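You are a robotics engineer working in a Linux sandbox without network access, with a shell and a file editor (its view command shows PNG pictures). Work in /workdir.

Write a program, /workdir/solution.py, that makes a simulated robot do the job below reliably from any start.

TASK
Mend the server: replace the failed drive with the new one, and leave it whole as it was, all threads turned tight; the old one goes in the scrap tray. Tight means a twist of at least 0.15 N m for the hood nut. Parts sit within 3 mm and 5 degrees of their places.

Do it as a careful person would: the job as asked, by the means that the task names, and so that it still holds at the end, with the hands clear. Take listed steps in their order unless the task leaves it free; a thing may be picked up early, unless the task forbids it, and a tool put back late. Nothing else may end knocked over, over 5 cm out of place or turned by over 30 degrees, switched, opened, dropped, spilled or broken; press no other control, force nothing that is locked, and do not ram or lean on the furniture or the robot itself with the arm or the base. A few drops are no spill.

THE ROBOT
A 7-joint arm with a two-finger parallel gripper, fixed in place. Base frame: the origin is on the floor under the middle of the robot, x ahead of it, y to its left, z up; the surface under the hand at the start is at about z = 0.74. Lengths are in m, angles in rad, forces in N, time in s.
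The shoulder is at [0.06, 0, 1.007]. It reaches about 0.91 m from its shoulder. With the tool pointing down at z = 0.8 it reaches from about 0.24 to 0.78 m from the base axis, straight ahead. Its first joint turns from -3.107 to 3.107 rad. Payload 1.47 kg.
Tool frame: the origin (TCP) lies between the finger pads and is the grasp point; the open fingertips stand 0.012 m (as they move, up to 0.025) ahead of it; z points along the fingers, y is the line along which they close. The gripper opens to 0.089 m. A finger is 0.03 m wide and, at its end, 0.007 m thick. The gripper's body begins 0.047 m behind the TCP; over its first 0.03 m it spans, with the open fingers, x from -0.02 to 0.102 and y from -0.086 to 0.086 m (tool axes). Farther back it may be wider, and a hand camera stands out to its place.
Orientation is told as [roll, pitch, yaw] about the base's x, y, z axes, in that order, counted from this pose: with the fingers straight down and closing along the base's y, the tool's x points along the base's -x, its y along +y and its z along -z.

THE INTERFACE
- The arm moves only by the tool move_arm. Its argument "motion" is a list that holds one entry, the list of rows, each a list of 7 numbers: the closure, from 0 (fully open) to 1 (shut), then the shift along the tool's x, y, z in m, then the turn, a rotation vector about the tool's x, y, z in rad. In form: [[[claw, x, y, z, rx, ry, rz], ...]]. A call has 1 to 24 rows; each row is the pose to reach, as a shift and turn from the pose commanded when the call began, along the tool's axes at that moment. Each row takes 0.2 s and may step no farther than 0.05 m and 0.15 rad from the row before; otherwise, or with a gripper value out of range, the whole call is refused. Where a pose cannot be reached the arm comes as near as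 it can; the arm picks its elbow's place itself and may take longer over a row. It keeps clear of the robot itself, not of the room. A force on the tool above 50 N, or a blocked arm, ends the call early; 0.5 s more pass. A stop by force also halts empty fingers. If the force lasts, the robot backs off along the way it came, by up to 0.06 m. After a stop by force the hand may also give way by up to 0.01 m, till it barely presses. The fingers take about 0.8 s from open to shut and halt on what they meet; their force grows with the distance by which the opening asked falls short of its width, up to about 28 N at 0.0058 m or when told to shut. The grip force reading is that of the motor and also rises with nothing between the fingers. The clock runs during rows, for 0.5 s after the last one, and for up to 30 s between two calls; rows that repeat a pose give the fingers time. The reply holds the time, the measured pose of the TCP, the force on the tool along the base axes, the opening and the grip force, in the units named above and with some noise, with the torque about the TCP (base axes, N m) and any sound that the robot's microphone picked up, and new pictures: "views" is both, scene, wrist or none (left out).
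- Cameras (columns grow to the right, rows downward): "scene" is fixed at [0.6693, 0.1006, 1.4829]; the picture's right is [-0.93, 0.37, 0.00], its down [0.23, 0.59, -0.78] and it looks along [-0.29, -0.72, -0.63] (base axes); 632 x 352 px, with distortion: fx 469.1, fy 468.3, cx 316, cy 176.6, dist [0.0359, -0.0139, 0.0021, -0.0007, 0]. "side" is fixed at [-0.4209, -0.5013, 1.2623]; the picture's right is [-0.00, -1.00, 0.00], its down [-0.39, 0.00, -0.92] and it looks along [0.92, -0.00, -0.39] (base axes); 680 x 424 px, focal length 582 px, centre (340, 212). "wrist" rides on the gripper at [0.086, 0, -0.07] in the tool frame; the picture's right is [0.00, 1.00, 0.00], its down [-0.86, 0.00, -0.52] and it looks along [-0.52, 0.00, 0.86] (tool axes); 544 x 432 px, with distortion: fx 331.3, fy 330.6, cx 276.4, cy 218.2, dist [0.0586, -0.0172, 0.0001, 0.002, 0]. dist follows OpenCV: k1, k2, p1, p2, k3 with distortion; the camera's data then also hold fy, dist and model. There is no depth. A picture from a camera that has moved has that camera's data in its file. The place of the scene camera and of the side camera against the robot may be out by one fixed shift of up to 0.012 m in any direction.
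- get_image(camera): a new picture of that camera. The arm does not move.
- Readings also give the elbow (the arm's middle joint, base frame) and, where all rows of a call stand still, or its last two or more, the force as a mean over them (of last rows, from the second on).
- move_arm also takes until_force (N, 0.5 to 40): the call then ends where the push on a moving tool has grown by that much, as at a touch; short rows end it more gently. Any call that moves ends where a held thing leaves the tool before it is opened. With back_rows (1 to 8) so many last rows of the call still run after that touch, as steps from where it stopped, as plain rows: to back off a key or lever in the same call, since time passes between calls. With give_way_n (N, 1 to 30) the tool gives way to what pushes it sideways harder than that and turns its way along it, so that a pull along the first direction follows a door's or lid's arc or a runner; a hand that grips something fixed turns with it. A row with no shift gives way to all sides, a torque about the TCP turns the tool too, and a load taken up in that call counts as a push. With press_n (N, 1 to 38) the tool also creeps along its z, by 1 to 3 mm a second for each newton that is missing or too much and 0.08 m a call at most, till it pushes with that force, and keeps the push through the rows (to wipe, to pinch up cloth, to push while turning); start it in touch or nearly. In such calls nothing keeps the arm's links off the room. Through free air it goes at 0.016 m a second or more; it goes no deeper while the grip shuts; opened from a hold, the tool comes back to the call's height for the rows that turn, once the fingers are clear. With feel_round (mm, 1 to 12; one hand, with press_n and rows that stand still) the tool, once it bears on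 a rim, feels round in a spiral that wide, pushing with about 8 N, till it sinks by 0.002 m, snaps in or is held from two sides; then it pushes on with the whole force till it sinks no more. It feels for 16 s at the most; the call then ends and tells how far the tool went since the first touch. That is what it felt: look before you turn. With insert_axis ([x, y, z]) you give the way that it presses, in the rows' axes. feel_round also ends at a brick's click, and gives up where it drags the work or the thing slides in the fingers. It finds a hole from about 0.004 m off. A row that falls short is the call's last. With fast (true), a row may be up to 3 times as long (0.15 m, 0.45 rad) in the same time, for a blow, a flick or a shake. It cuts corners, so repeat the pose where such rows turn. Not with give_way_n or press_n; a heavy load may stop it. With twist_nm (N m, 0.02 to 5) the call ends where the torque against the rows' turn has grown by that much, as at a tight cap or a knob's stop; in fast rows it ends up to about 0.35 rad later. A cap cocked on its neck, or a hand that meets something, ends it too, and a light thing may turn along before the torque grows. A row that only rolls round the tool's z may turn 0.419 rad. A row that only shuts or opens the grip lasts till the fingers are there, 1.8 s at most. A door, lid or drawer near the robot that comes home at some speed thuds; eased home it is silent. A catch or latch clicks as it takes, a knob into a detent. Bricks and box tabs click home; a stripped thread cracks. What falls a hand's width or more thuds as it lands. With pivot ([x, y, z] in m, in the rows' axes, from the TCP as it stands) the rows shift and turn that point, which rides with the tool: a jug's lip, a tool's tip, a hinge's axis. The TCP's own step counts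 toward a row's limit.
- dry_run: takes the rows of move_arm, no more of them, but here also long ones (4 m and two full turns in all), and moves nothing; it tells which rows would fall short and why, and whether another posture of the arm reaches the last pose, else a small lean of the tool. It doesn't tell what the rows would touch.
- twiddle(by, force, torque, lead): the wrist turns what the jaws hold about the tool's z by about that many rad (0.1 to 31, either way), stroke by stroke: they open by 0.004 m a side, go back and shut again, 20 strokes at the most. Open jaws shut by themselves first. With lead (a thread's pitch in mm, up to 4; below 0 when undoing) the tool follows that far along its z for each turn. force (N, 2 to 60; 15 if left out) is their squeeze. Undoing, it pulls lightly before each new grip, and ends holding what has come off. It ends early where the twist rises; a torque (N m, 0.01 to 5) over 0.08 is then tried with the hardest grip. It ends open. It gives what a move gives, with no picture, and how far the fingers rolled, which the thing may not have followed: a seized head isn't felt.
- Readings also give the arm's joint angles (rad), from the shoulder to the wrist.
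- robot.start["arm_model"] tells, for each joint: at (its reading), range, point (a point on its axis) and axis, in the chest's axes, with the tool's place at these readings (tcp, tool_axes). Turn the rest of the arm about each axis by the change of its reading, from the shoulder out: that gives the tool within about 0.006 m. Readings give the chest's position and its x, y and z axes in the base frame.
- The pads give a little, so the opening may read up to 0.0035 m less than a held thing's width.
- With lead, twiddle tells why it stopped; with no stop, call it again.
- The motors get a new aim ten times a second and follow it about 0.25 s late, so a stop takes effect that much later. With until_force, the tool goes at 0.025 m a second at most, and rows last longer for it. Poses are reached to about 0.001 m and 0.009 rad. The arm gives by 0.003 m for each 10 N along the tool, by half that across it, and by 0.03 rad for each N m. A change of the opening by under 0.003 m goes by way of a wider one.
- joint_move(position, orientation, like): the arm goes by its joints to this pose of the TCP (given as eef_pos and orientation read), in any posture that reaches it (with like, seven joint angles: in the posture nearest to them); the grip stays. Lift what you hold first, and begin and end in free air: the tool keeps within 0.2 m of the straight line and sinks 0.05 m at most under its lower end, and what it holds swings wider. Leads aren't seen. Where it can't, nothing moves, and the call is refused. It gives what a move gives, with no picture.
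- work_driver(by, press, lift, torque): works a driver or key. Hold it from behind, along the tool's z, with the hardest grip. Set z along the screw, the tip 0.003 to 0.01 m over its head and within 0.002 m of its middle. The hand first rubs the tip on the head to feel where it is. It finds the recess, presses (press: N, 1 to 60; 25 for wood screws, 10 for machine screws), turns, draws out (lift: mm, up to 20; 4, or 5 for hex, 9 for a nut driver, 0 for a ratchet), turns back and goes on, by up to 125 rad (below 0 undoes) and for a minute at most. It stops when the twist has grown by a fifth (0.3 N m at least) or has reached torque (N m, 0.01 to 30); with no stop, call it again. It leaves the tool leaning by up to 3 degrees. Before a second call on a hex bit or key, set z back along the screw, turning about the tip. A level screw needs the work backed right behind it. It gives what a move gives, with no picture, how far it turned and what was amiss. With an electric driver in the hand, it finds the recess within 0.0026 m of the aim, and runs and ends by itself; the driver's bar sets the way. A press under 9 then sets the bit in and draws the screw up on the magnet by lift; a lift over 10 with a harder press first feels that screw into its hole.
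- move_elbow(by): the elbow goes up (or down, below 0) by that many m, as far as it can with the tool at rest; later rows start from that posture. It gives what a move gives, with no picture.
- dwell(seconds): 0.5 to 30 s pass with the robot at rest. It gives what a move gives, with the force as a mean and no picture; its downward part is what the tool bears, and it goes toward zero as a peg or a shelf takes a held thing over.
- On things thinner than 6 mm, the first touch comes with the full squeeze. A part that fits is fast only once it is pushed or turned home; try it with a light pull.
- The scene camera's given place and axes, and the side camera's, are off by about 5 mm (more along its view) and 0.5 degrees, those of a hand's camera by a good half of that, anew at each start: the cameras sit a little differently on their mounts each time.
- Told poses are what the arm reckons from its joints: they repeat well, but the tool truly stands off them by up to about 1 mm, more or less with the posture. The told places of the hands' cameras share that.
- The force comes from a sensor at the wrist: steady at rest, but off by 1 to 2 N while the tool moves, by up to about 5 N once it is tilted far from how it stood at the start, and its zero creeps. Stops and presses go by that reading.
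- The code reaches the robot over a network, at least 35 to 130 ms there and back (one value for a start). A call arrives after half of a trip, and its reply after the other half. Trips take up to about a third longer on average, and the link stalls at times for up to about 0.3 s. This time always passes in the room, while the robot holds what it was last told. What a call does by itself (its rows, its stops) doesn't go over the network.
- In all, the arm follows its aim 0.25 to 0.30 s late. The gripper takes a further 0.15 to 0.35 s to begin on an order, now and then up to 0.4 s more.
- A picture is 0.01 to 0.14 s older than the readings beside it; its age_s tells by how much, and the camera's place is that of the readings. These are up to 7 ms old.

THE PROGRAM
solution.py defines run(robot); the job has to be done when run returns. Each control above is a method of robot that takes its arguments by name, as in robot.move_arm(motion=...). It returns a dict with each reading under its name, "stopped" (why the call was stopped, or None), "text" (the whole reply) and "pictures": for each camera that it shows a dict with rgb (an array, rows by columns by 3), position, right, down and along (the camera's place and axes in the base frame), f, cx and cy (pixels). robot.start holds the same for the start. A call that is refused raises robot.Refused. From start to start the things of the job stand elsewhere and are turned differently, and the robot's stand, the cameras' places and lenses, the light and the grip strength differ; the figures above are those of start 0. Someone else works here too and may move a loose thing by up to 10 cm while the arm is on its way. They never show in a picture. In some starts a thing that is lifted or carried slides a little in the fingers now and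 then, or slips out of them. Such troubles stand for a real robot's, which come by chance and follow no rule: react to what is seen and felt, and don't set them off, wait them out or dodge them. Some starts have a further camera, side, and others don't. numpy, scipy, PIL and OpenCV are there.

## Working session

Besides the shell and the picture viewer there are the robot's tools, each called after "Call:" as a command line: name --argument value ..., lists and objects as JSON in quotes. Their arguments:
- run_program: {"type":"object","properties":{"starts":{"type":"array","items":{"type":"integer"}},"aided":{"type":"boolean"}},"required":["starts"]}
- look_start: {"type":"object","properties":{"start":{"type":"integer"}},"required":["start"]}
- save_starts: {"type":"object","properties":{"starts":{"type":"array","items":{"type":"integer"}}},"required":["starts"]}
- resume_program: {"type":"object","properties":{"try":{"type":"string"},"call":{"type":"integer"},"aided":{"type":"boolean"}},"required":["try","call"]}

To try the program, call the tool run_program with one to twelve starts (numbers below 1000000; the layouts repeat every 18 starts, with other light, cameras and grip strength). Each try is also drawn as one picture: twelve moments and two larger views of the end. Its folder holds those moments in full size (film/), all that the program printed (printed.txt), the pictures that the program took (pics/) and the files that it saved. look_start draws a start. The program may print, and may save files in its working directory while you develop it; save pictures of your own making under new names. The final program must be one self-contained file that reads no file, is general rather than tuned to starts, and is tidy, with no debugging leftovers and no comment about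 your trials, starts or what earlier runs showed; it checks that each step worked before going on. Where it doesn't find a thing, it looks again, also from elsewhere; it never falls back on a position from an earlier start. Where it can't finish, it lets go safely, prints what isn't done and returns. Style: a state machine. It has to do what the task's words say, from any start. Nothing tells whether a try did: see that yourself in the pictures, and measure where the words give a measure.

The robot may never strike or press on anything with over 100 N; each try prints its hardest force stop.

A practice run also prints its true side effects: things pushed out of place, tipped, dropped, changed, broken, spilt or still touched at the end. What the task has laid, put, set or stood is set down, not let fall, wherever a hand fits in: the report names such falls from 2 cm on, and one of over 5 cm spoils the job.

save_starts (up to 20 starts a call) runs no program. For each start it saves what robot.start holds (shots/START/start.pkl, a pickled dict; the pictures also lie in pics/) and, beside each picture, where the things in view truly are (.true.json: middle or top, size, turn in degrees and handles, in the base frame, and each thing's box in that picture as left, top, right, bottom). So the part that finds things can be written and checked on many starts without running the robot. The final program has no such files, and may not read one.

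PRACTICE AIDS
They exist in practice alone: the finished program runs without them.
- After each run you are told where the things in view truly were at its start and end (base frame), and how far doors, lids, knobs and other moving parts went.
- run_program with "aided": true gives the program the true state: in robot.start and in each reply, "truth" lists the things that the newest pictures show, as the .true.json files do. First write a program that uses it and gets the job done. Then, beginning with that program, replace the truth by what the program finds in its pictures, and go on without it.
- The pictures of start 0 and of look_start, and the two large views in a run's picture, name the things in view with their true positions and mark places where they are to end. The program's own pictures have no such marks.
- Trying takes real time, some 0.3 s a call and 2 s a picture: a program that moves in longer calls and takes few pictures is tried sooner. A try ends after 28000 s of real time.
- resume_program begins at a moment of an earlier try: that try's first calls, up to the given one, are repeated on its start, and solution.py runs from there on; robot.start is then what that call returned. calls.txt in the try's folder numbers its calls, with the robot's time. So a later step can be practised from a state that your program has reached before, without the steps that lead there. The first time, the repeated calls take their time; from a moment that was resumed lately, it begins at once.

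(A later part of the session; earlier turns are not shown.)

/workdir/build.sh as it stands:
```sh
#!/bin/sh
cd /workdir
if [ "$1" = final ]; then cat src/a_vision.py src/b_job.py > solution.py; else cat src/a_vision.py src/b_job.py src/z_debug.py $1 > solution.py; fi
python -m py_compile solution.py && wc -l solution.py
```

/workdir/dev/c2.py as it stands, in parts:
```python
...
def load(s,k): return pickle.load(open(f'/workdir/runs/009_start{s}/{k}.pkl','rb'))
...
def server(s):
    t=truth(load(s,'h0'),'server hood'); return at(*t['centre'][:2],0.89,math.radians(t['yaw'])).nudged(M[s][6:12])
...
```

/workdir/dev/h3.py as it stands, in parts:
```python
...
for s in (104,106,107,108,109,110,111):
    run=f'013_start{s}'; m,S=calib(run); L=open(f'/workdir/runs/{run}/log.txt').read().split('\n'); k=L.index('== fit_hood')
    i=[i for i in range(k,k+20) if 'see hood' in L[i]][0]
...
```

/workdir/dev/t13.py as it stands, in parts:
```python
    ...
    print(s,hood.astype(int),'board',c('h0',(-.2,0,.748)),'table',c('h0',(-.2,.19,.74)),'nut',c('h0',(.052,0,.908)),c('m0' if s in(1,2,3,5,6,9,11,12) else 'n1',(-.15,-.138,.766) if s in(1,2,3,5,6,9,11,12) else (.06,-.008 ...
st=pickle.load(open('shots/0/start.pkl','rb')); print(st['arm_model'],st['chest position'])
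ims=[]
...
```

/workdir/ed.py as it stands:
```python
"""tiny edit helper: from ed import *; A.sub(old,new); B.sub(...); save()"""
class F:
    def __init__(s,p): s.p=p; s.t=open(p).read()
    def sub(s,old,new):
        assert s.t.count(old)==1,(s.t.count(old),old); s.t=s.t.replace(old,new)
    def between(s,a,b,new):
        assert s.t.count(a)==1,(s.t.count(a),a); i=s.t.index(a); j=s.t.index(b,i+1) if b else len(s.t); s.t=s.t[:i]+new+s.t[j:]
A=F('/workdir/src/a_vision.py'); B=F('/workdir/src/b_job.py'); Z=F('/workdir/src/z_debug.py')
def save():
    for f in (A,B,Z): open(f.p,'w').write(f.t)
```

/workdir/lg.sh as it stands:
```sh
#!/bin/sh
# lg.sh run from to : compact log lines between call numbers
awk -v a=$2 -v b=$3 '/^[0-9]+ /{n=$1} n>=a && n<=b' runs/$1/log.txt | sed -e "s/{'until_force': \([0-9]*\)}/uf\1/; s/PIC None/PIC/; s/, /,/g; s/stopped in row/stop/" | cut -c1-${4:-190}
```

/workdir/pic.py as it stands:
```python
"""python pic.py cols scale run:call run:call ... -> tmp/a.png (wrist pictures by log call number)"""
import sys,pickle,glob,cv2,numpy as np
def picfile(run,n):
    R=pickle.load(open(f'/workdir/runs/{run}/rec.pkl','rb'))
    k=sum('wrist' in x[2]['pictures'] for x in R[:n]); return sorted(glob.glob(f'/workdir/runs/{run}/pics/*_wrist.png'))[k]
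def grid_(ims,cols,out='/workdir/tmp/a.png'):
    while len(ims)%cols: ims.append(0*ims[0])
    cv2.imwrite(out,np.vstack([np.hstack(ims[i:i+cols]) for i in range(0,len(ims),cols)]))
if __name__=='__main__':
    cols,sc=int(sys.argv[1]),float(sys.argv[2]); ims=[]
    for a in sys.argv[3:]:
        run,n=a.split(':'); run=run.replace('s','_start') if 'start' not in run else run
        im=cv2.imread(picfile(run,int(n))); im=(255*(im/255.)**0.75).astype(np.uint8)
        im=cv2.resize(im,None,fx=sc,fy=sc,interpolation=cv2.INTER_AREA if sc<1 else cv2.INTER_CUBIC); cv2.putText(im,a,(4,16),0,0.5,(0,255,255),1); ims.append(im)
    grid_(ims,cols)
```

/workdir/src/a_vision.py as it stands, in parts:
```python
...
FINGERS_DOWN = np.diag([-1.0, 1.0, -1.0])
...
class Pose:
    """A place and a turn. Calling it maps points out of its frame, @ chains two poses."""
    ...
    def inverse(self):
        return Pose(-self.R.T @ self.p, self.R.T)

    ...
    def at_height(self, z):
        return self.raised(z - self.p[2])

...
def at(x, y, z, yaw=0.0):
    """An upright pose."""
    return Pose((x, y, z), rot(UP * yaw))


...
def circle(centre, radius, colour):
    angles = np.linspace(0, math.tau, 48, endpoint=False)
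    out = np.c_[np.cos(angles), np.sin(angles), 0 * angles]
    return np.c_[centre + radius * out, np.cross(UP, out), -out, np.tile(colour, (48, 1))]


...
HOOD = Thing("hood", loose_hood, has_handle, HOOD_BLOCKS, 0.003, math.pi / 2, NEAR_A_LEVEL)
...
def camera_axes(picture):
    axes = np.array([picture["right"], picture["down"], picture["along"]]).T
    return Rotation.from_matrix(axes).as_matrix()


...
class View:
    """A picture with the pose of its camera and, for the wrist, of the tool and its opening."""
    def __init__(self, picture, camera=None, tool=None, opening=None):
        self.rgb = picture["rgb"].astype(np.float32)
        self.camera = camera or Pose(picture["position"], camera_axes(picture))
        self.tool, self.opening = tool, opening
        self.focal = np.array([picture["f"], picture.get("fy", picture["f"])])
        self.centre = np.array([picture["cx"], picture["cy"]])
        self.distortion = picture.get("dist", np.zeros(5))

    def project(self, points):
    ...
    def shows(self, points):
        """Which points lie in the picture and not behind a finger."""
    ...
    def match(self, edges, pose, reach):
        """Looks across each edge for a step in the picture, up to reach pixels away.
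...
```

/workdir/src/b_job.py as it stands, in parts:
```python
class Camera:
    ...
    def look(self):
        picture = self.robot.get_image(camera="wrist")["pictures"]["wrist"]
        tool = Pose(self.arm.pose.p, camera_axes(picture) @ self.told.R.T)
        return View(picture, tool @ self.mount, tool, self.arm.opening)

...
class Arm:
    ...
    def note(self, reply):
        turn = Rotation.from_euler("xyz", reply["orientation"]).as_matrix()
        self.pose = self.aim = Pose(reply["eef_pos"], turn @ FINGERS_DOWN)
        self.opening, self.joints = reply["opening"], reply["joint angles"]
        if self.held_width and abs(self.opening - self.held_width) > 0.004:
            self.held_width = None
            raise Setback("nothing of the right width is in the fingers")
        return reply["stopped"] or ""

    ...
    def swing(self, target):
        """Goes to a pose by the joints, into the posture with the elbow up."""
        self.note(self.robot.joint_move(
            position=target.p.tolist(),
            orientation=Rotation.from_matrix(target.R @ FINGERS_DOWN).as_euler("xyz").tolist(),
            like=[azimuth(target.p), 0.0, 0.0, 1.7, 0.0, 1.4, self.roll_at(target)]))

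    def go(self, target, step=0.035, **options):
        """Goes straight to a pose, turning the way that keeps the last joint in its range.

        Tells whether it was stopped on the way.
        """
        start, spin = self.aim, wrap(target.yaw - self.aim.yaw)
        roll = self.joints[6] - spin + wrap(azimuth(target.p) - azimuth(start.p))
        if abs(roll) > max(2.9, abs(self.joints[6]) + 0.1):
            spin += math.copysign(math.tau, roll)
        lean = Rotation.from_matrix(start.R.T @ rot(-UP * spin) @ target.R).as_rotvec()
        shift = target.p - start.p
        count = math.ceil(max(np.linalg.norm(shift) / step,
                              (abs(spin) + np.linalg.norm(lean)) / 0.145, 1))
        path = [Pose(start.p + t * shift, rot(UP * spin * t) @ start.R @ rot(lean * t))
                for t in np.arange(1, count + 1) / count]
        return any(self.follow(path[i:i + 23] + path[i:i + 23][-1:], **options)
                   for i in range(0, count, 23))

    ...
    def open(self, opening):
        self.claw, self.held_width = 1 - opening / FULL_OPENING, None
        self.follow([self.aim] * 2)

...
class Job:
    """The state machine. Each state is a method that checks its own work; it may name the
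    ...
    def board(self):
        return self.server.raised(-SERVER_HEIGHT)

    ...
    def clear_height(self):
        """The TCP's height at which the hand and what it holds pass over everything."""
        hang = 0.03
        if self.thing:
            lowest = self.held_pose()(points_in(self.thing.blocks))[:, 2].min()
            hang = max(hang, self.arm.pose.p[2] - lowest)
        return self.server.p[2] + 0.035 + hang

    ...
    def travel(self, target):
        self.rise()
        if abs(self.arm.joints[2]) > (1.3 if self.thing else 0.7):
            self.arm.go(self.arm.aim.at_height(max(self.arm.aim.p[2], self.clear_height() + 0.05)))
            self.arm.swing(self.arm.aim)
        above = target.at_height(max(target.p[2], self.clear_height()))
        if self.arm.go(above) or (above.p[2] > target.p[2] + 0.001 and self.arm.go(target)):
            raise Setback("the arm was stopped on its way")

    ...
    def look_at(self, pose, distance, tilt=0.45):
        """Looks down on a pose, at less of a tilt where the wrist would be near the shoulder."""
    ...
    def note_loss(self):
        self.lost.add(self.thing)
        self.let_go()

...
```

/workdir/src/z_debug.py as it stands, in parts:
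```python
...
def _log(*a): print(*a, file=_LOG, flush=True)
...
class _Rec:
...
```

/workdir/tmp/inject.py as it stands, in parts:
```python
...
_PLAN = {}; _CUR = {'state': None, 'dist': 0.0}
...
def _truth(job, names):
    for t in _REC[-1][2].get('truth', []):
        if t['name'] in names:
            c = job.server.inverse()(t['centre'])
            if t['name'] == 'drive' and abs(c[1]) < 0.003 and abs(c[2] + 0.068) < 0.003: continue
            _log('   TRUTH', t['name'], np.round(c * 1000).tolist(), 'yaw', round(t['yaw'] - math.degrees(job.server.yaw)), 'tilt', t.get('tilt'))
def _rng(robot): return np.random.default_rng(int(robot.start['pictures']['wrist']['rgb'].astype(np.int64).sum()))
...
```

View /workdir/tmp/a.png

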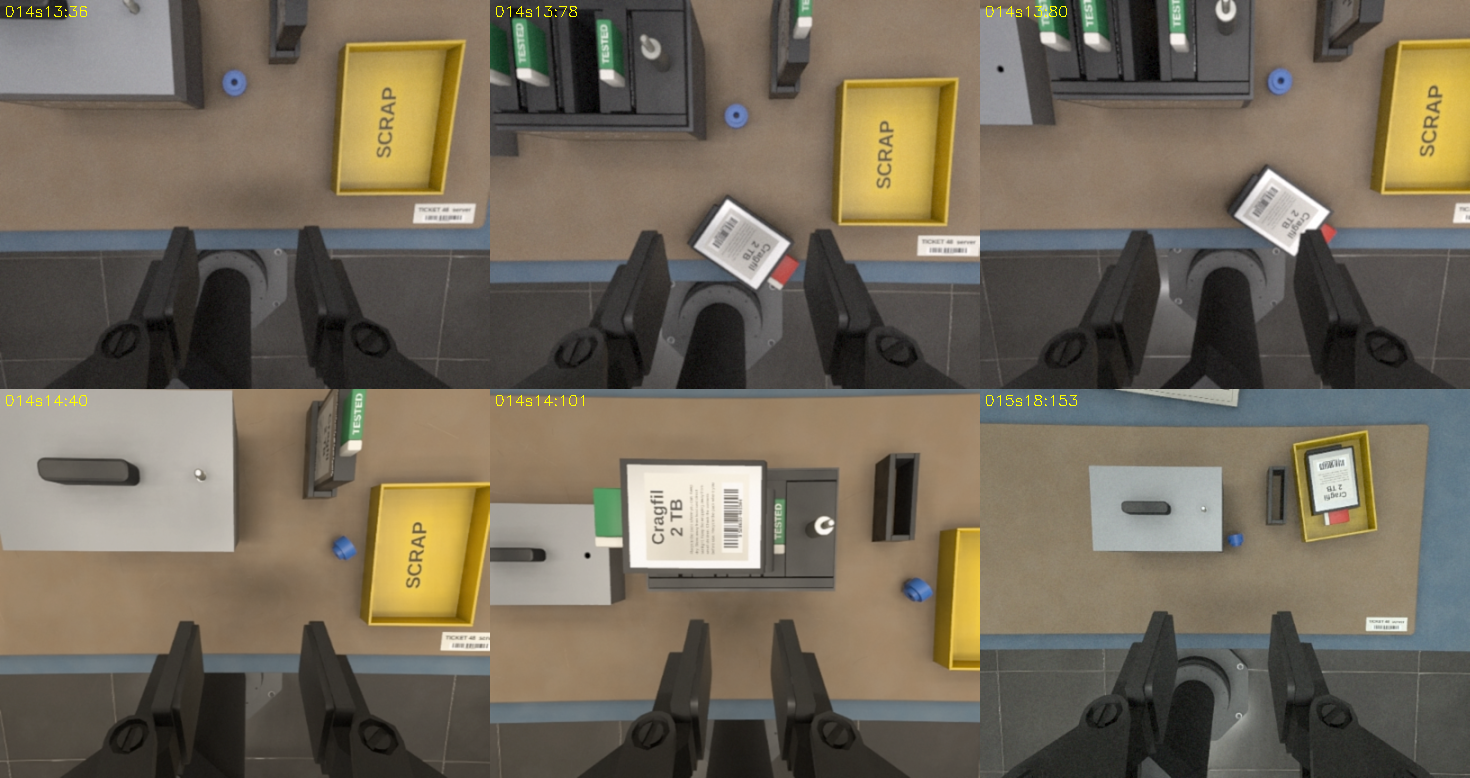

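```bash
cd /workdir && cp -r src tmp/src_v2 && python - <<'E'
from ed import *
B.sub("""        if abs(self.arm.joints[2]) > (1.3 if self.thing else 0.7):
            self.arm.go(self.arm.aim.at_height(max(self.arm.aim.p[2], self.clear_height() + 0.05)))
            self.arm.swing(self.arm.aim)
""","""        if abs(self.arm.joints[2]) > 0.7:
            self.arm.raise_elbow()
""")
B.sub("""    def go(self, target, step=0.035""","""    def raise_elbow(self):
        self.note(self.robot.move_elbow(by=0.3))

    def go(self, target, step=0.035""")
save()
import pickle
s=pickle.load(open('shots/0/start.pkl','rb'))
m=s['arm_model']
print(m if not isinstance(m,dict) else {k:(v if k!='joints' else None) for k,v in m.items()})
for j in m['joints']: print(j)
E
cat > tmp/exp_drop.py <<'E'
def run(robot):
    job = Job(_Rec(robot)); _JOB.append(job); rng = _rng(robot)
    for k, lo, hi in ((('nut', 'out'), .03, .25), (('failed drive', 'out'), .13, .55), (('new drive', 'out'), .12, .40), (('hood', 'back'), .20, .42)): _PLAN[k] = rng.uniform(lo, hi)
    try:
        for s in ('find_server', 'calibrate', 'survey'): getattr(job, s)()
        for states in (('unscrew_nut', 'park_nut'), ('lift_hood', 'park_hood'), ('pull_old_drive', 'scrap_old_drive'), ('fetch_new_drive', 'insert_new_drive'), ('fetch_hood', 'fit_hood')):
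            if states[0] == 'fetch_hood' and _ONTOP: break
            for attempt in range(3):
                try:
                    for s in states: getattr(job, s)()
                    break
                except Setback as e:
                    if job.thing and not job.arm.held_width:
                        th = job.thing; job.note_loss(); p = job.places[th].p
                        _log('   DROPPED', th.name); job.arm.open(0.089)
                        for dx, dy in ((0, 0), (-.1, .06), (.1, .06), (0, -.08)):
                            job.look_at(at(*p[:2], job.board.p[2] + 0.06, job.server.yaw) @ at(dx, dy, 0), 0.32)
                        _truth(job, {'nut': ['hood nut'], 'hood': ['server hood'], 'failed drive': ['failed drive'], 'new drive': ['drive']}[th.name])
                        if states[0] != 'lift_hood': break
                        job.places[HOOD] = job.server
    except Exception: _log(_tb.format_exc()); print(_tb.format_exc()[-1200:])
    finally: _pk.dump(_REC, open('rec.pkl', 'wb'))
_ONTOP = []
E
./build.sh "tmp/inject.py tmp/exp_drop.py"
```

```text
{'at': [-0.69028, -0.29636, 0.12723, 2.07764, 0.03805, 1.35856, 2.56476], 'range': [[-3.05433, 3.05433], [-2.02458, 2.05949], [-3.05433, 3.05433], [-0.05236, 3.15905], [-3.05433, 3.05433], [-1.65806, 3.10669], [-3.05433, 3.05433]], 'point': [[0.06, 0.0, 0.0], [0.06, 0.0, 0.0], [-0.006, 0.0545, 0.2802], [0.0367, 0.0279, 0.2954], [0.3327, -0.161, 0.2988], [0.3327, -0.161, 0.2988], [0.3963, -0.2024, 0.2018]], 'axis': [[0.0, 0.0, 1.0], [0.6368, 0.771, 0.0], [-0.2251, 0.1859, 0.9564], [0.538, 0.8421, -0.0371], [0.8195, -0.5329, -0.2111], [0.5452, 0.8383, 0.0001], [-0.0002, 0.0003, -1.0]], 'slides': [False, False, False, False, False, False, False], 'tcp': [0.3963, -0.2024, 0.052], 'tool_axes':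 [[-1.0, -0.0003, 0.0002], [-0.0003, 1.0, 0.0003], [-0.0002, 0.0003, -1.0]]}
1197 solution.pyTraceback (most recent call last):
  File "<stdin>", line 17, in <module>
KeyError: 'joints'
```

Call:
run_program --starts '[19,20,21,22,23,24,25,26,27,28,29,34]' --aided true

```text
start 19: the program ran to its end; ended at 384 s after 140 calls; force stops 0; side effects: failed drive was dropped, not set down; picture: runs/016_start19/film.png
truly, at the start (base frame, m): server hood middle [0.441, -0.512, 0.879], turned -135.0 degrees; drive middle [0.349, -0.661, 0.81], turned -135.0 degrees; hood nut middle [0.399, -0.554, 0.899], turned -135.0 degrees; scrap tray top [0.187, -0.668, 0.752], turned -45.0 degrees; server middle [0.441, -0.512, 0.825], turned -135.0 degrees; scrap tray middle [0.187, -0.668, 0.762], turned -45.0 degrees; brown work board middle [0.427, -0.498, 0.761], turned -135.0 degrees
truly, at the end (base frame, m): server hood middle [0.441, -0.513, 0.879], turned -135.0 degrees; drive middle [0.378, -0.621, 0.81], turned -140.0 degrees; hood nut middle [0.231, -0.611, 0.76], turned -115.0 degrees; failed drive middle [0.308, -0.425, 0.756], turned -174.0 degrees; scrap tray top [0.187, -0.668, 0.752], turned -45.0 degrees; server middle [0.441, -0.512, 0.825], turned -135.0 degrees; brown work board middle [0.427, -0.498, 0.761], turned -135.0 degrees; scrap tray middle [0.187, -0.668, 0.762], turned -45.0 degrees

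start 20: the program ran to its end; ended at 381 s after 140 calls; force stops 0; side effects: failed drive was dropped, not set down; picture: runs/016_start20/film.png
truly, at the start (base frame, m): server hood middle [0.3, -0.441, 0.879], turned -135.0 degrees; drive middle [0.208, -0.59, 0.81], turned -135.0 degrees; hood nut middle [0.257, -0.484, 0.899], turned -135.0 degrees; scrap tray top [0.045, -0.597, 0.752], turned -45.0 degrees; scrap tray middle [0.045, -0.597, 0.762], turned -45.0 degrees; server middle [0.3, -0.441, 0.825], turned -135.0 degrees
truly, at the end (base frame, m): server hood middle [0.313, -0.385, 0.873], turned -142.0 degrees; drive middle [0.342, -0.399, 0.822], turned -135.0 degrees; drive middle [0.322, -0.419, 0.822], turned -135.0 degrees; drive middle [0.216, -0.559, 0.784], turned -135.0 degrees; drive middle [0.281, -0.46, 0.822], turned -135.0 degrees; hood nut middle [0.178, -0.497, 0.757], turned -53.0 degrees; failed drive middle [0.033, -0.591, 0.76], turned -1.0 degrees; scrap tray top [0.044, -0.596, 0.752], turned -45.0 degrees; server middle [0.3, -0.441, 0.825], turned -135.0 degrees; brown work board middle [0.286, -0.427, 0.761], turned -135.0 degrees; scrap tray middle [0.044, -0.596, 0.762], turned -45.0 degrees; leaflet middle [0.572, -0.561, 0.873], turned -136.0 degrees

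start 21: the program ran to its end; ended at 395 s after 147 calls; force stops 0; side effects: failed drive was dropped, not set down; picture: runs/016_start21/film.png
truly, at the start (base frame, m): server hood middle [0.441, -0.512, 0.879], turned -135.0 degrees; drive middle [0.349, -0.661, 0.81], turned -135.0 degrees; hood nut middle [0.399, -0.554, 0.899], turned -135.0 degrees; scrap tray top [0.187, -0.668, 0.752], turned -45.0 degrees
truly, at the end (base frame, m): server hood middle [0.584, -0.342, 0.779], turned -135.0 degrees; drive middle [0.484, -0.47, 0.822], turned -135.0 degrees; drive middle [0.463, -0.49, 0.822], turned -135.0 degrees; drive middle [0.387, -0.611, 0.81], turned -134.0 degrees; drive middle [0.422, -0.531, 0.822], turned -135.0 degrees; hood nut middle [0.297, -0.59, 0.761], turned -68.0 degrees; failed drive middle [0.292, -0.488, 0.756], turned 113.0 degrees; scrap tray top [0.187, -0.668, 0.752], turned -45.0 degrees; server middle [0.441, -0.512, 0.825], turned -135.0 degrees; brown work board middle [0.427, -0.498, 0.761], turned -135.0 degrees; scrap tray middle [0.187, -0.668, 0.762], turned -45.0 degrees

start 22: the program ran to its end; ended at 391 s after 145 calls; force stops 0; side effects: failed drive was dropped, not set down; picture: runs/016_start22/film.png
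truly, at the start (base frame, m): server hood middle [0.406, -0.406, 0.879], turned -135.0 degrees; drive middle [0.314, -0.554, 0.81], turned -135.0 degrees; hood nut middle [0.363, -0.448, 0.899], turned -135.0 degrees; scrap tray top [0.151, -0.561, 0.752], turned -45.0 degrees
truly, at the end (base frame, m): server hood middle [0.406, -0.406, 0.879], turned -135.0 degrees; drive middle [0.407, -0.405, 0.823], turned -135.0 degrees; hood nut middle [0.267, -0.455, 0.761], turned -141.0 degrees; failed drive middle [0.178, -0.393, 0.756], turned -42.0 degrees; scrap tray top [0.151, -0.561, 0.752], turned -45.0 degrees; server middle [0.406, -0.406, 0.825], turned -135.0 degrees; brown work board middle [0.392, -0.392, 0.761], turned -135.0 degrees; scrap tray middle [0.151, -0.561, 0.762], turned -45.0 degrees

start 23: the program ran to its end; ended at 373 s after 134 calls; force stops 0; side effects: none; picture: runs/016_start23/film.png
truly, at the start (base frame, m): server hood middle [0.441, -0.512, 0.879], turned -135.0 degrees; drive middle [0.349, -0.661, 0.81], turned -135.0 degrees; hood nut middle [0.399, -0.554, 0.899], turned -135.0 degrees; scrap tray top [0.187, -0.668, 0.752], turned -45.0 degrees; server middle [0.441, -0.512, 0.825], turned -135.0 degrees; brown work board middle [0.427, -0.498, 0.761], turned -135.0 degrees
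truly, at the end (base frame, m): server hood middle [0.465, -0.487, 0.882], turned -136.0 degrees; drive middle [0.432, -0.703, 0.786], turned -136.0 degrees; drive middle [0.422, -0.531, 0.822], turned -135.0 degrees; hood nut middle [0.345, -0.568, 0.757], turned 22.0 degrees; scrap tray top [0.187, -0.668, 0.752], turned -45.0 degrees; server middle [0.441, -0.512, 0.825], turned -135.0 degrees; brown work board middle [0.427, -0.498, 0.761], turned -135.0 degrees; scrap tray middle [0.187, -0.668, 0.762], turned -45.0 degrees

start 24: the program ran to its end; ended at 392 s after 145 calls; force stops 0; side effects: server nut on the floor; failed drive was dropped, not set down; picture: runs/016_start24/film.png
truly, at the start (base frame, m): server hood middle [0.477, -0.477, 0.879], turned -135.0 degrees; drive middle [0.385, -0.625, 0.81], turned -135.0 degrees; hood nut middle [0.434, -0.519, 0.899], turned -135.0 degrees; scrap tray top [0.222, -0.632, 0.752], turned -45.0 degrees; scrap tray middle [0.222, -0.632, 0.762], turned -45.0 degrees; server middle [0.476, -0.477, 0.825], turned -135.0 degrees
truly, at the end (base frame, m): server hood middle [0.488, -0.47, 0.887], turned -132.0 degrees; drive middle [0.391, -0.602, 0.788], turned -135.0 degrees; hood nut middle [0.489, -1.097, 0.012], turned -20.0 degrees; failed drive middle [0.21, -0.596, 0.774], turned 135.0 degrees; scrap tray top [0.222, -0.632, 0.752], turned -45.0 degrees; server middle [0.476, -0.477, 0.825], turned -135.0 degrees; brown work board middle [0.462, -0.463, 0.761], turned -135.0 degrees; scrap tray middle [0.222, -0.632, 0.762], turned -45.0 degrees

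start 25: the program ran to its end; ended at 384 s after 136 calls; force stops 0; side effects: failed drive was dropped, not set down; picture: runs/016_start25/film.png
truly, at the start (base frame, m): server hood middle [0.441, -0.371, 0.879], turned -135.0 degrees; drive middle [0.349, -0.519, 0.81], turned -135.0 degrees; hood nut middle [0.399, -0.413, 0.899], turned -135.0 degrees; scrap tray top [0.187, -0.526, 0.752], turned -45.0 degrees; server middle [0.441, -0.371, 0.825], turned -135.0 degrees; brown work board middle [0.427, -0.356, 0.761], turned -135.0 degrees
truly, at the end (base frame, m): server hood middle [0.571, -0.251, 0.779], turned -129.0 degrees; drive middle [0.484, -0.328, 0.822], turned -135.0 degrees; drive middle [0.463, -0.349, 0.822], turned -135.0 degrees; drive middle [0.423, -0.393, 0.946], turned -134.0 degrees; drive middle [0.422, -0.39, 0.822], turned -135.0 degrees; hood nut middle [0.343, -0.466, 0.761], turned 5.0 degrees; failed drive middle [0.506, -0.572, 0.754], turned -45.0 degrees; scrap tray top [0.187, -0.526, 0.752], turned -45.0 degrees; server middle [0.441, -0.371, 0.825], turned -135.0 degrees; brown work board middle [0.427, -0.356, 0.761], turned -135.0 degrees

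start 26: the program ran to its end; ended at 395 s after 149 calls; force stops 0; side effects: server nut on the floor; failed drive was dropped, not set down; picture: runs/016_start26/film.png
truly, at the start (base frame, m): server hood middle [0.441, -0.441, 0.879], turned -135.0 degrees; drive middle [0.349, -0.59, 0.81], turned -135.0 degrees; hood nut middle [0.399, -0.484, 0.899], turned -135.0 degrees; scrap tray top [0.318, -0.679, 0.752], turned 136.0 degrees; server middle [0.441, -0.441, 0.825], turned -135.0 degrees; brown work board middle [0.427, -0.427, 0.761], turned -135.0 degrees
truly, at the end (base frame, m): server hood middle [0.45, -0.432, 0.887], turned -135.0 degrees; drive middle [0.44, -0.574, 0.774], turned 89.0 degrees; hood nut middle [0.062, -0.363, 0.009], turned -118.0 degrees; scrap tray top [0.318, -0.679, 0.752], turned 136.0 degrees; server middle [0.441, -0.441, 0.825], turned -135.0 degrees; brown work board middle [0.427, -0.427, 0.761], turned -135.0 degrees

start 27: the program ran to its end; ended at 393 s after 141 calls; force stops 0; side effects: failed drive was dropped, not set down; picture: runs/016_start27/film.png
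truly, at the start (base frame, m): server hood middle [0.477, -0.477, 0.879], turned -135.0 degrees; drive middle [0.385, -0.625, 0.81], turned -135.0 degrees; hood nut middle [0.434, -0.519, 0.899], turned -135.0 degrees; scrap tray top [0.222, -0.632, 0.752], turned -45.0 degrees
truly, at the end (base frame, m): server hood middle [0.613, -0.256, 0.779], turned 57.0 degrees; drive middle [0.519, -0.434, 0.822], turned -135.0 degrees; drive middle [0.498, -0.455, 0.822], turned -135.0 degrees; drive middle [0.583, -0.608, 0.756], turned -45.0 degrees; drive middle [0.457, -0.496, 0.822], turned -135.0 degrees; hood nut middle [0.287, -0.499, 0.761], turned -110.0 degrees; failed drive middle [0.307, -0.598, 0.781], turned 124.0 degrees; scrap tray top [0.202, -0.645, 0.752], turned -45.0 degrees; server middle [0.477, -0.477, 0.825], turned -135.0 degrees; brown work board middle [0.462, -0.462, 0.761], turned -135.0 degrees; scrap tray middle [0.202, -0.645, 0.762], turned -45.0 degrees

start 28: the program ran to its end; ended at 392 s after 139 calls; force stops 0; side effects: failed drive was dropped, not set down; picture: runs/016_start28/film.png
truly, at the start (base frame, m): server hood middle [0.477, -0.406, 0.879], turned -135.0 degrees; drive middle [0.385, -0.554, 0.81], turned -135.0 degrees; hood nut middle [0.434, -0.448, 0.899], turned -135.0 degrees; scrap tray top [0.222, -0.561, 0.752], turned -45.0 degrees; server middle [0.477, -0.406, 0.825], turned -135.0 degrees; brown work board middle [0.462, -0.392, 0.761], turned -135.0 degrees
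truly, at the end (base frame, m): server hood middle [0.602, -0.183, 0.779], turned 58.0 degrees; drive middle [0.519, -0.364, 0.822], turned -135.0 degrees; drive middle [0.498, -0.384, 0.822], turned -135.0 degrees; drive middle [0.306, -0.446, 0.776], turned -159.0 degrees; drive middle [0.457, -0.425, 0.822], turned -135.0 degrees; hood nut middle [0.242, -0.444, 0.757], turned -131.0 degrees; failed drive middle [0.277, -0.47, 0.77], turned 16.0 degrees; scrap tray top [0.209, -0.573, 0.752], turned -40.0 degrees; server middle [0.477, -0.406, 0.825], turned -135.0 degrees; brown work board middle [0.462, -0.392, 0.761], turned -135.0 degrees; scrap tray middle [0.209, -0.573, 0.762], turned -40.0 degrees

start 29: the program ran to its end; ended at 380 s after 138 calls; force stops 0; side effects: failed drive was dropped, not set down; picture: runs/016_start29/film.png
truly, at the start (base frame, m): server hood middle [0.512, -0.441, 0.879], turned -135.0 degrees; drive middle [0.42, -0.59, 0.81], turned -135.0 degrees; hood nut middle [0.469, -0.484, 0.899], turned -135.0 degrees; scrap tray top [0.257, -0.597, 0.752], turned -45.0 degrees; server middle [0.512, -0.441, 0.825], turned -135.0 degrees; brown work board middle [0.498, -0.427, 0.761], turned -135.0 degrees; scrap tray middle [0.257, -0.597, 0.762], turned -45.0 degrees
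truly, at the end (base frame, m): server hood middle [0.652, -0.211, 0.779], turned 60.0 degrees; drive middle [0.554, -0.399, 0.822], turned -135.0 degrees; drive middle [0.534, -0.419, 0.822], turned -135.0 degrees; drive middle [0.425, -0.591, 0.823], turned -135.0 degrees; drive middle [0.493, -0.46, 0.822], turned -135.0 degrees; hood nut middle [0.349, -0.472, 0.757], turned -121.0 degrees; failed drive middle [0.513, -0.44, 0.822], turned -135.0 degrees; scrap tray top [0.257, -0.597, 0.752], turned -45.0 degrees; server middle [0.512, -0.441, 0.825], turned -135.0 degrees; brown work board middle [0.498, -0.427, 0.761], turned -135.0 degrees; scrap tray middle [0.257, -0.597, 0.762], turned -45.0 degrees

start 34: the program ran to its end; ended at 374 s after 135 calls; force stops 0; side effects: failed drive was dropped, not set down; picture: runs/016_start34/film.png
truly, at the start (base frame, m): server hood middle [0.406, -0.335, 0.879], turned -135.0 degrees; drive middle [0.314, -0.484, 0.81], turned -135.0 degrees; hood nut middle [0.363, -0.378, 0.899], turned -135.0 degrees; scrap tray top [0.151, -0.491, 0.752], turned -45.0 degrees; server middle [0.406, -0.335, 0.825], turned -135.0 degrees; brown work board middle [0.392, -0.321, 0.761], turned -135.0 degrees
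truly, at the end (base frame, m): server hood middle [0.432, -0.308, 0.882], turned -136.0 degrees; drive middle [0.429, -0.487, 0.786], turned -135.0 degrees; drive middle [0.387, -0.354, 0.822], turned -135.0 degrees; hood nut middle [0.215, -0.362, 0.757], turned -113.0 degrees; scrap tray top [0.151, -0.491, 0.752], turned -45.0 degrees; server middle [0.406, -0.335, 0.825], turned -135.0 degrees; brown work board middle [0.392, -0.321, 0.761], turned -135.0 degrees; scrap tray middle [0.151, -0.491, 0.762], turned -45.0 degrees; leaflet middle [0.617, -0.563, 0.873], turned -145.0 degrees
```

```bash
cd /workdir && python - <<'E'
import glob,re
rows={}
for d in sorted(glob.glob('runs/016_*')):
    L=open(d+'/log.txt').read().split('\n'); n=0; inj=None; pics=[]
    for l in L:
        m=re.match(r'(\d+) ',l)
        if m: n=int(m[1])
        if 'INJECT' in l: inj=[round(float(x)) for x in re.findall(r'-?\d+\.\d+',l.split('[')[1])][:3]
        if 'DROPPED' in l: name=l.split('DROPPED ')[1]; pics=[]; cur=[d[-2:],inj,pics,[]]; rows.setdefault(name,[]).append(cur); inj=None
        if ' PIC' in l and rows and len(pics)<4: pics.append(n)
        if 'TRUTH' in l: cur[3].append(l[l.index('['):].replace('.0',''))
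        if 'Traceback' in l: print(d,l)
for k,v in rows.items():
    print(k)
    for r in v: print('  ',r[0],r[1],r[2][0],r[3])
import pickle; pickle.dump(rows,open('tmp/drops016.pkl','wb'))
E
grep -h -B1 "^[0-9]* move 0" runs/016_start34/log.txt runs/016_start20/log.txt | cut -c1-170 | head
```

```text
nut
   19 [132, -88, 56] 37 ['[219, -77, -129] yaw 20 tilt 90']
   20 [78, -23, 56] 39 ['[126, -47, -133] yaw 82 tilt 180']
   21 [150, -110, 24] 39 ['[134, -101, -127] yaw 67 tilt 90']
   22 [132, -88, 56] 40 ['[132, -63, -129] yaw -6 tilt 90']
   23 [96, -44, 56] 37 ['[107, -29, -134] yaw 157 tilt 180']
   24 [150, -110, -42] 39 ['[431, 447, -878] yaw 115 tilt 90']
   25 [132, -88, 56] 38 ['[137, -2, -128] yaw 140 tilt 90']
   26 [150, -110, -9] 39 ['[213, -323, -881] yaw 17 tilt 180']
   27 [150, -110, 56] 37 ['[149, -118, -128] yaw 25 tilt 90']
   28 [150, -110, 23] 39 ['[150, -109, -135] yaw 1 tilt 0']
   29 [150, -110, 56] 37 ['[137, -93, -133] yaw 14 tilt 0']
   34 [150, -110, 56] 38 ['[155, -116, -133] yaw 22 tilt 0']
failed drive
   19 [53, -27, 157] 82 ['[33, -155, -133] yaw 251 tilt 90']
   20 [290, -126, 129] 85 ['[294, -83, -130] yaw 110 tilt 90']
   21 None 97 ['[89, -123, -132] yaw 244 tilt 90']
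   22 [93, -46, 156] 85 ['[152, -170, -134] yaw 57 tilt 90']
   23 None 79 ['[-2, -1, -68] yaw 0 tilt 0']
   24 [290, -126, 99] 88 ['[274, -108, -115] yaw 270 tilt 75']
   25 [38, -21, 158] 83 []
   26 [257, 24, 99] 86 ['[254, 57, -119] yaw 271 tilt 79']
   27 [158, -76, 158] 84 ['[205, -34, -108] yaw 259 tilt 80']
   28 [146, -69, 157] 84 ['[174, -93, -121] yaw 51 tilt 75']
   29 [-2, 0, 149] 81 ['[-2, -0, -68] yaw 0 tilt 0']
   34 [-2, 0, 150] 82 ['[-1, -0, -68] yaw 0 tilt 0']
new drive
   19 [113, 27, 159] 106 ['[121, 34, -79] yaw -5 tilt 0']
   20 [55, 13, 160] 111 ['[143, 24, -106] yaw 0 tilt 60']
   21 [113, 27, 160] 121 ['[109, 31, -78] yaw 1 tilt 0']
   22 [-2, 0, 138] 112 []
   23 [142, 33, 160] 103 ['[142, 128, -105] yaw -1 tilt 90']
   24 [113, 26, 160] 114 ['[149, 28, -102] yaw 0 tilt 56']
   25 [-2, 0, 159] 107 ['[28, 3, 57] yaw 1 tilt 0']
   26 [142, 33, 160] 110 ['[94, 93, -116] yaw 224 tilt 92']
   27 [-2, 0, 159] 110 ['[17, 168, -133] yaw 90 tilt 91']
   28 [55, 13, 159] 108 ['[149, -93, -116] yaw -24 tilt 80']
   29 [170, 40, 120] 107 ['[167, 46, -67] yaw 0 tilt 6']
   34 [84, 20, 160] 106 ['[91, 124, -104] yaw 0 tilt 90']
hood
   19 [0, 0, 60] 134 ['[0, 1, -10] yaw 0 tilt 0']
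   20 [0, 0, 77] 134 ['[-49, -31, -17] yaw -7 tilt 37']
   21 None 64 ['[-221, -20, -109] yaw 0 tilt 0']
   22 [0, 0, 55] 139 ['[0, 1, -11] yaw 0 tilt 0']
   23 [0, 0, 77] 126 ['[-35, -1, -9] yaw -1 tilt 4']
   24 [0, 0, 77] 138 ['[-13, 3, -3] yaw 3 tilt 6']
   25 [-126, -11, 77] 130 ['[-177, 8, -110] yaw 6 tilt 0']
   26 None 140 ['[-13, -0, -3] yaw 0 tilt 6']
   27 [-31, -3, 78] 134 ['[-253, -60, -110] yaw 192 tilt 180']
   28 [-32, -3, 77] 133 ['[-246, -70, -113] yaw 193 tilt 180']
   29 [-32, -3, 77] 131 ['[-262, -65, -111] yaw 195 tilt 180']
   34 [0, 0, 77] 129 ['[-37, -1, -8] yaw -1 tilt 4']
== unscrew_nut
15 move 0 {'by': 0.3} 28.6 [0.1657, -0.4748, 0.9792] [0.004, 0.45, 2.351] F [0.5, 0.0, -0.2] w 0.0887 J [-0.8, -0.2, -0.6, -0.8] 
--
== pull_old_drive
67 move 0 {'by': 0.3} 268.8 [0.5511, -0.1636, 0.9541] [-0.002, 0.0, 0.784] F [0.3, -0.3, -0.1] w 0.0285 J [-1.0, 0.2, 0.7, 2.2] 
--
   see new drive 1.00 [169.8, 39.7, -18.0, 0.0, 0.0, 0.0] other 0.70
13 move 0 {'by': 0.3} 25.8 [0.1234, -0.5201, 1.075] [0.004, 0.452, 2.361] F [-0.1, -0.5, -0.9] w 0.0888 J [-0.6, -0.2, -0.9, -0.8] 
--
== unscrew_nut
```

```bash
cd /workdir && python pic.py 4 0.7 016s20:134 016s27:134 016s28:135 016s23:126 016s20:111 016s24:114 016s26:110 016s28:108 016s27:84 016s28:84 016s24:88 016s25:85; for r in 21:58:63 21:90:96 23:73:78 26:133:139; do IFS=: read a b c <<< "$r"; ./lg.sh 016_start$a $b $c 150 | grep -B1 "left the\|thud" ; done
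```

```text
58 move 8  275.9 [0.586,-0.3396,0.9926] [0.002,-0.002,0.783] F [0.4,-0.4,-2.6] w 0.014 J [-0.9,0.6,0.4,1.9] 
59 move 5  277.8 [0.5863,-0.3401,0.8664] [0.0,-0.002,0.782] F [0.2,-0.2,0.1] w 0.0 J [-0.9,0.7,0.4,1.9] heard: thud; stop 5: the held thing left the t
92 move 2  323.2 [0.4489,-0.5044,1.0716] [-0.002,-0.524,-2.356] F [-0.7,-0.4,-1.9] w 0.0396 J [-0.9,0.7,0.4,-1.4] 
93 move 22  325.0 [0.3738,-0.5314,1.073] [0.005,-0.222,-2.721] F [-1.4,-1.2,0.4] w 0.0 J [-1.2,0.7,0.5,-1.3] stop 7: the held thing left the tool; the
74 move 7  287.1 [0.4481,-0.505,0.9052] [0.0,-0.52,-2.354] F [-0.4,0.9,-0.9] w 0.0402 J [-1.1,0.7,0.5,-1.2] heard: pop
75 move 17  289.1 [0.4481,-0.5047,0.9613] [0.002,-0.523,-2.356] F [-0.6,0.5,1.3] w 0.0 J [-1.0,0.6,0.5,-1.2] stop 8: the held thing left the tool; the
```

View /workdir/tmp/a.png

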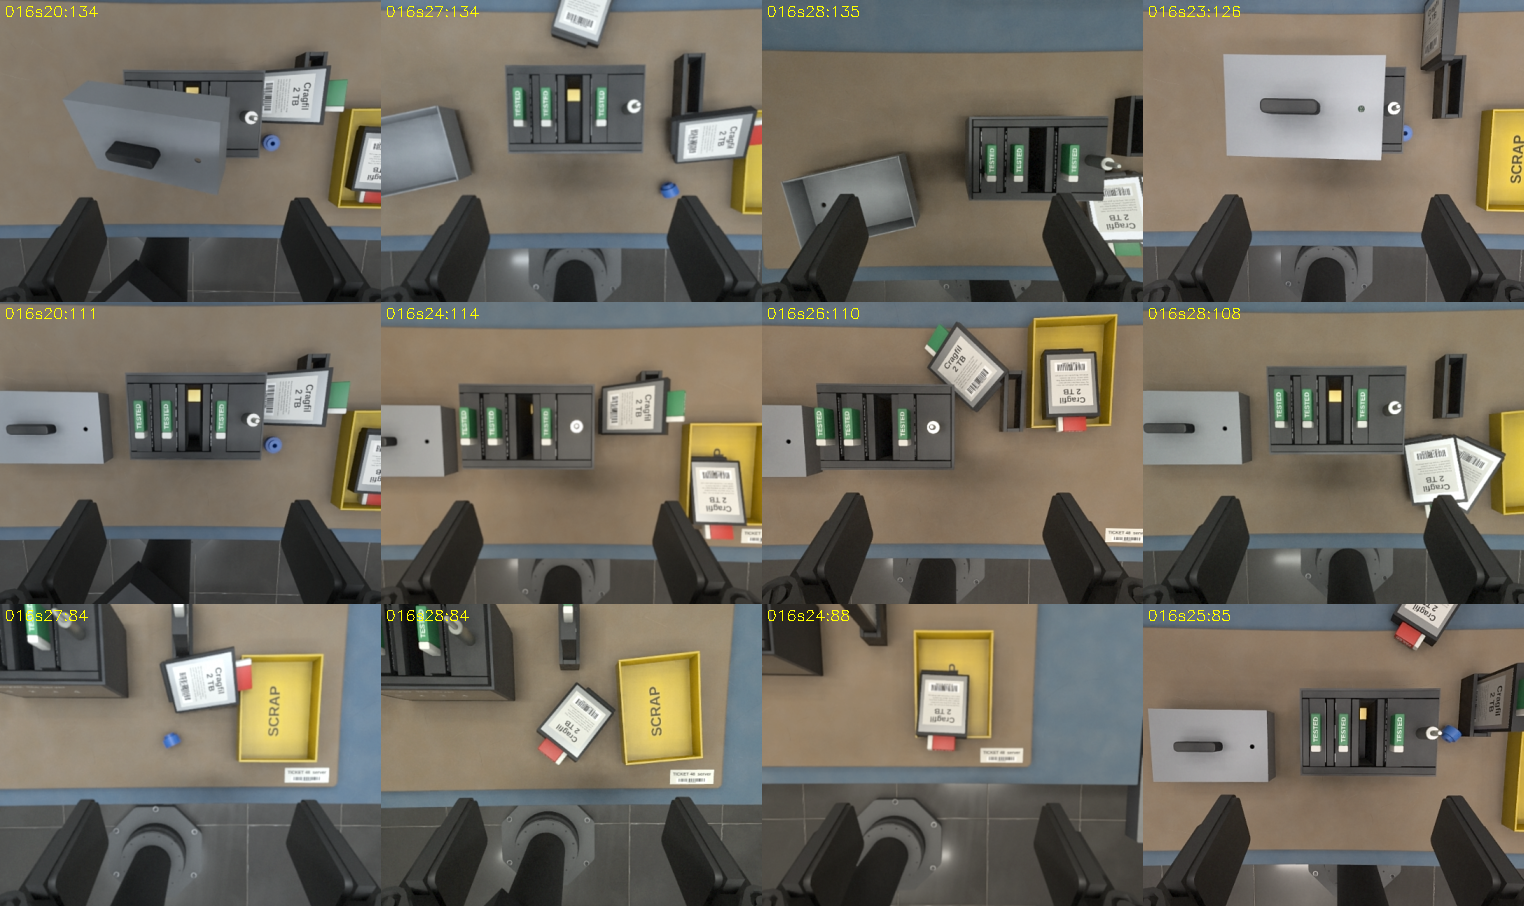

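```bash
cd /workdir && cat > dev/lib.py <<'E'
import pickle,glob,re,sys,time
exec(open('/workdir/src/a_vision.py').read()+open('/workdir/src/b_job.py').read())
def unvec(v): return Pose(np.array(v[:3])/1000, Rotation.from_euler('xyz',v[3:],degrees=True).as_matrix())
def vec(P): return np.round(np.r_[P.p*1000,np.degrees(Rotation.from_matrix(P.R).as_euler('xyz'))],1).tolist()
class Run:
    def __init__(s,name):
        s.name=name; s.d='/workdir/runs/'+(name.replace('s','_start') if 'start' not in name else name)
        s.R=pickle.load(open(s.d+'/rec.pkl','rb')); s.log=open(s.d+'/log.txt').read()
        m=re.findall(r'mount (\[.*?\]) server (\[.*?\])',s.log)[-1]; s.server=unvec(eval(m[1]))
        p=s.R[0][2]['pictures']['wrist']; s.told=s.tool(0).inverse()@Pose(p['position'],camera_axes(p)); s.mount=s.told@unvec(eval(m[0]))
        s.files=sorted(glob.glob(s.d+'/pics/*_wrist.png'))
    def tool(s,n):
        while 'eef_pos' not in s.R[n][2] or s.R[n][2]['eef_pos'] is None: n-=1
        r=s.R[n][2]; s.opening=r['opening']; return Pose(r['eef_pos'],Rotation.from_euler('xyz',r['orientation']).as_matrix()@FINGERS_DOWN)
    def view(s,n):
        k=sum('wrist' in x[2]['pictures'] for x in s.R[:n]); p=dict(s.R[n][2]['pictures']['wrist']); p['rgb']=cv2.imread(s.files[k])[...,::-1]
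        t=Pose(s.tool(n).p,camera_axes(p)@s.told.R.T); return View(p,t@s.mount,t,s.opening)
    def pics(s,n,count): return [i for i in range(n,len(s.R)) if s.R[i][0]=='get_image'][:count]
    def truth(s,n,name): return [t for t in s.R[n][2].get('truth',[]) if t['name']==name]
    def seen(s,name):
        return s.server@unvec(eval(re.findall(r'see %s \d.\d\d (\[.*?\])'%name,s.log)[0]))
def image(v): return np.ascontiguousarray((255*(v.rgb/255)**0.75).astype(np.uint8)[...,::-1])
def crop(v,centre,pts=(),half=60,scale=3,col=(0,0,255)):
    c=v.project(np.array([centre]))[0]; M=np.array([[scale,0,scale*(half-c[0])],[0,scale,scale*(half-c[1])]])
    im=cv2.warpAffine(image(v),M,(int(2*half*scale),)*2,flags=cv2.INTER_CUBIC)
    if len(pts):
        for q in v.project(np.array(pts))@M[:,:2].T+M[:,2]: cv2.circle(im,tuple(np.round(q*8).astype(int).tolist()),6,col,-1,cv2.LINE_AA,3)
    return im
def sheet(ims,cols,out='/workdir/tmp/a.png'):
    ims=list(ims)
    while len(ims)%cols: ims.append(0*ims[0])
    cv2.imwrite(out,np.vstack([np.hstack(ims[i:i+cols]) for i in range(0,len(ims),cols)]))
E
cat > dev/m1.py <<'E'
exec(open('/workdir/dev/lib.py').read())
import json
seen={}
for d in sorted(glob.glob('/workdir/runs/016_*')):
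    r=Run(d.split('/')[-1])
    for x in r.R:
        for t in x[2].get('truth',[]): seen.setdefault(t['name'],t)
    L=[t for x in r.R for t in x[2].get('truth',[]) if t['name']=='leaflet']
    if L: print(d[-2:],np.round(r.server.inverse()(L[0]['centre'])*1000),L[0].get('size'),round(L[0]['yaw']+135),L[0].get('tilt'),end=' | ')
print()
for k,t in seen.items(): print(k,{a:b for a,b in t.items() if a in('size','handles')})
for i in range(18):
    T=[t for f in glob.glob(f'/workdir/shots/{i}/pics/*.true.json') for t in (lambda j:j if isinstance(j,list) else j.get('things',j))(json.load(open(f)))]
    h=[t for t in T if t['name']=='server hood'][0]; S=at(*h['centre'],math.radians(h['yaw']))
    L=[t for t in T if t['name']=='leaflet']
    print(i,round(np.hypot(*h['centre'][:2]),2),[(np.round(S.inverse()(t['centre'])[:2]*1000).tolist(),round(t['yaw']+135)) for t in L[:1]],end=' | ')
E
python dev/m1.py
```

```text
19 [ 52. 330. -16.] [0.42, 0.193, 0.265] -6 0 | 20 [-108.  277.  -17.] [0.42, 0.193, 0.265] -1 0 | 21 [-73. 313. -15.] [0.42, 0.193, 0.265] -1 0 | 22 [100. 294. -17.] [0.42, 0.193, 0.265] 6 0 | 23 [-67. 311. -18.] [0.42, 0.193, 0.265] 10 0 | 24 [-34. 348. -17.] [0.42, 0.193, 0.265] -2 0 | 25 [-95. 334. -16.] [0.42, 0.193, 0.265] -4 0 | 26 [-54. 325. -17.] [0.42, 0.193, 0.265] 9 0 | 27 [-72. 328. -16.] [0.42, 0.193, 0.265] -2 0 | 28 [ 96. 343. -19.] [0.42, 0.193, 0.265] -1 0 | 29 [ 56. 329. -17.] [0.42, 0.193, 0.265] 0 0 | 34 [ 11. 310. -17.] [0.42, 0.193, 0.265] -10 0 | 
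server hood {'size': [0.164, 0.104, 0.062]}
drive {'size': [0.017, 0.076, 0.124]}
hood nut {'size': [0.025, 0.025, 0.018]}
scrap tray {'size': [0.148, 0.108]}
server {'size': [0.164, 0.104, 0.155]}
brown work board {'size': [0.84, 0.356, 0.042]}
leaflet {'size': [0.42, 0.193, 0.265]}
failed drive {'size': [0.017, 0.076, 0.124]}
0 0.63 [] | 1 0.68 [] | 2 0.53 [([-107.0, 277.0], -1)] | 3 0.68 [] | 4 0.57 [] | 5 0.68 [] | 6 0.67 [] | 7 0.58 [] | 8 0.62 [] | 9 0.67 [] | 10 0.63 [] | 11 0.68 [] | 12 0.63 [] | 13 0.63 [] | 14 0.57 [] | 15 0.63 [] | 16 0.53 [] | 17 0.53 [] | 
```

```bash
cd /workdir && cat > dev/m2.py <<'E'
exec(open('/workdir/dev/lib.py').read())
ims=[]
for run,n,name,half in (('016s20',39,'hood nut',18),('016s19',37,'hood nut',18),('016s22',40,'hood nut',18),('016s27',134,'server hood',110),('016s23',103,'drive',70),('016s34',106,'drive',70),('016s19',106,'drive',70),('016s25',107,'drive',110)):
    r=Run(run); ns=r.pics(n,4); T=[t for k in ns for t in r.truth(k,name) if name!='drive' or abs(r.server.inverse()(t['centre'])[2]+0.068)>0.004]
    c=np.array(T[0]['centre']); vs=[r.view(k) for k in ns]; vs=[v for v in vs if v.shows(c[None])[0]]
    for v in (vs[1],vs[-1]): ims.append(cv2.resize(crop(v,c,half=half,scale=240/2/half),(240,240)))
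sheet(ims,6,'/workdir/tmp/m1.png')
a=cv2.imread('/workdir/tmp/m1.png'); b=cv2.imread(glob.glob('/workdir/shots/2/pics/*side.png')[0]) if glob.glob('/workdir/shots/2/pics/*side.png') else cv2.imread(glob.glob('/workdir/shots/2/pics/*scene.png')[0])
b=cv2.resize(b,(480,240)); a[480:720,960:1440]=b; cv2.imwrite('/workdir/tmp/a.png',a)
E
python dev/m2.py
```

```text
(no output)
```

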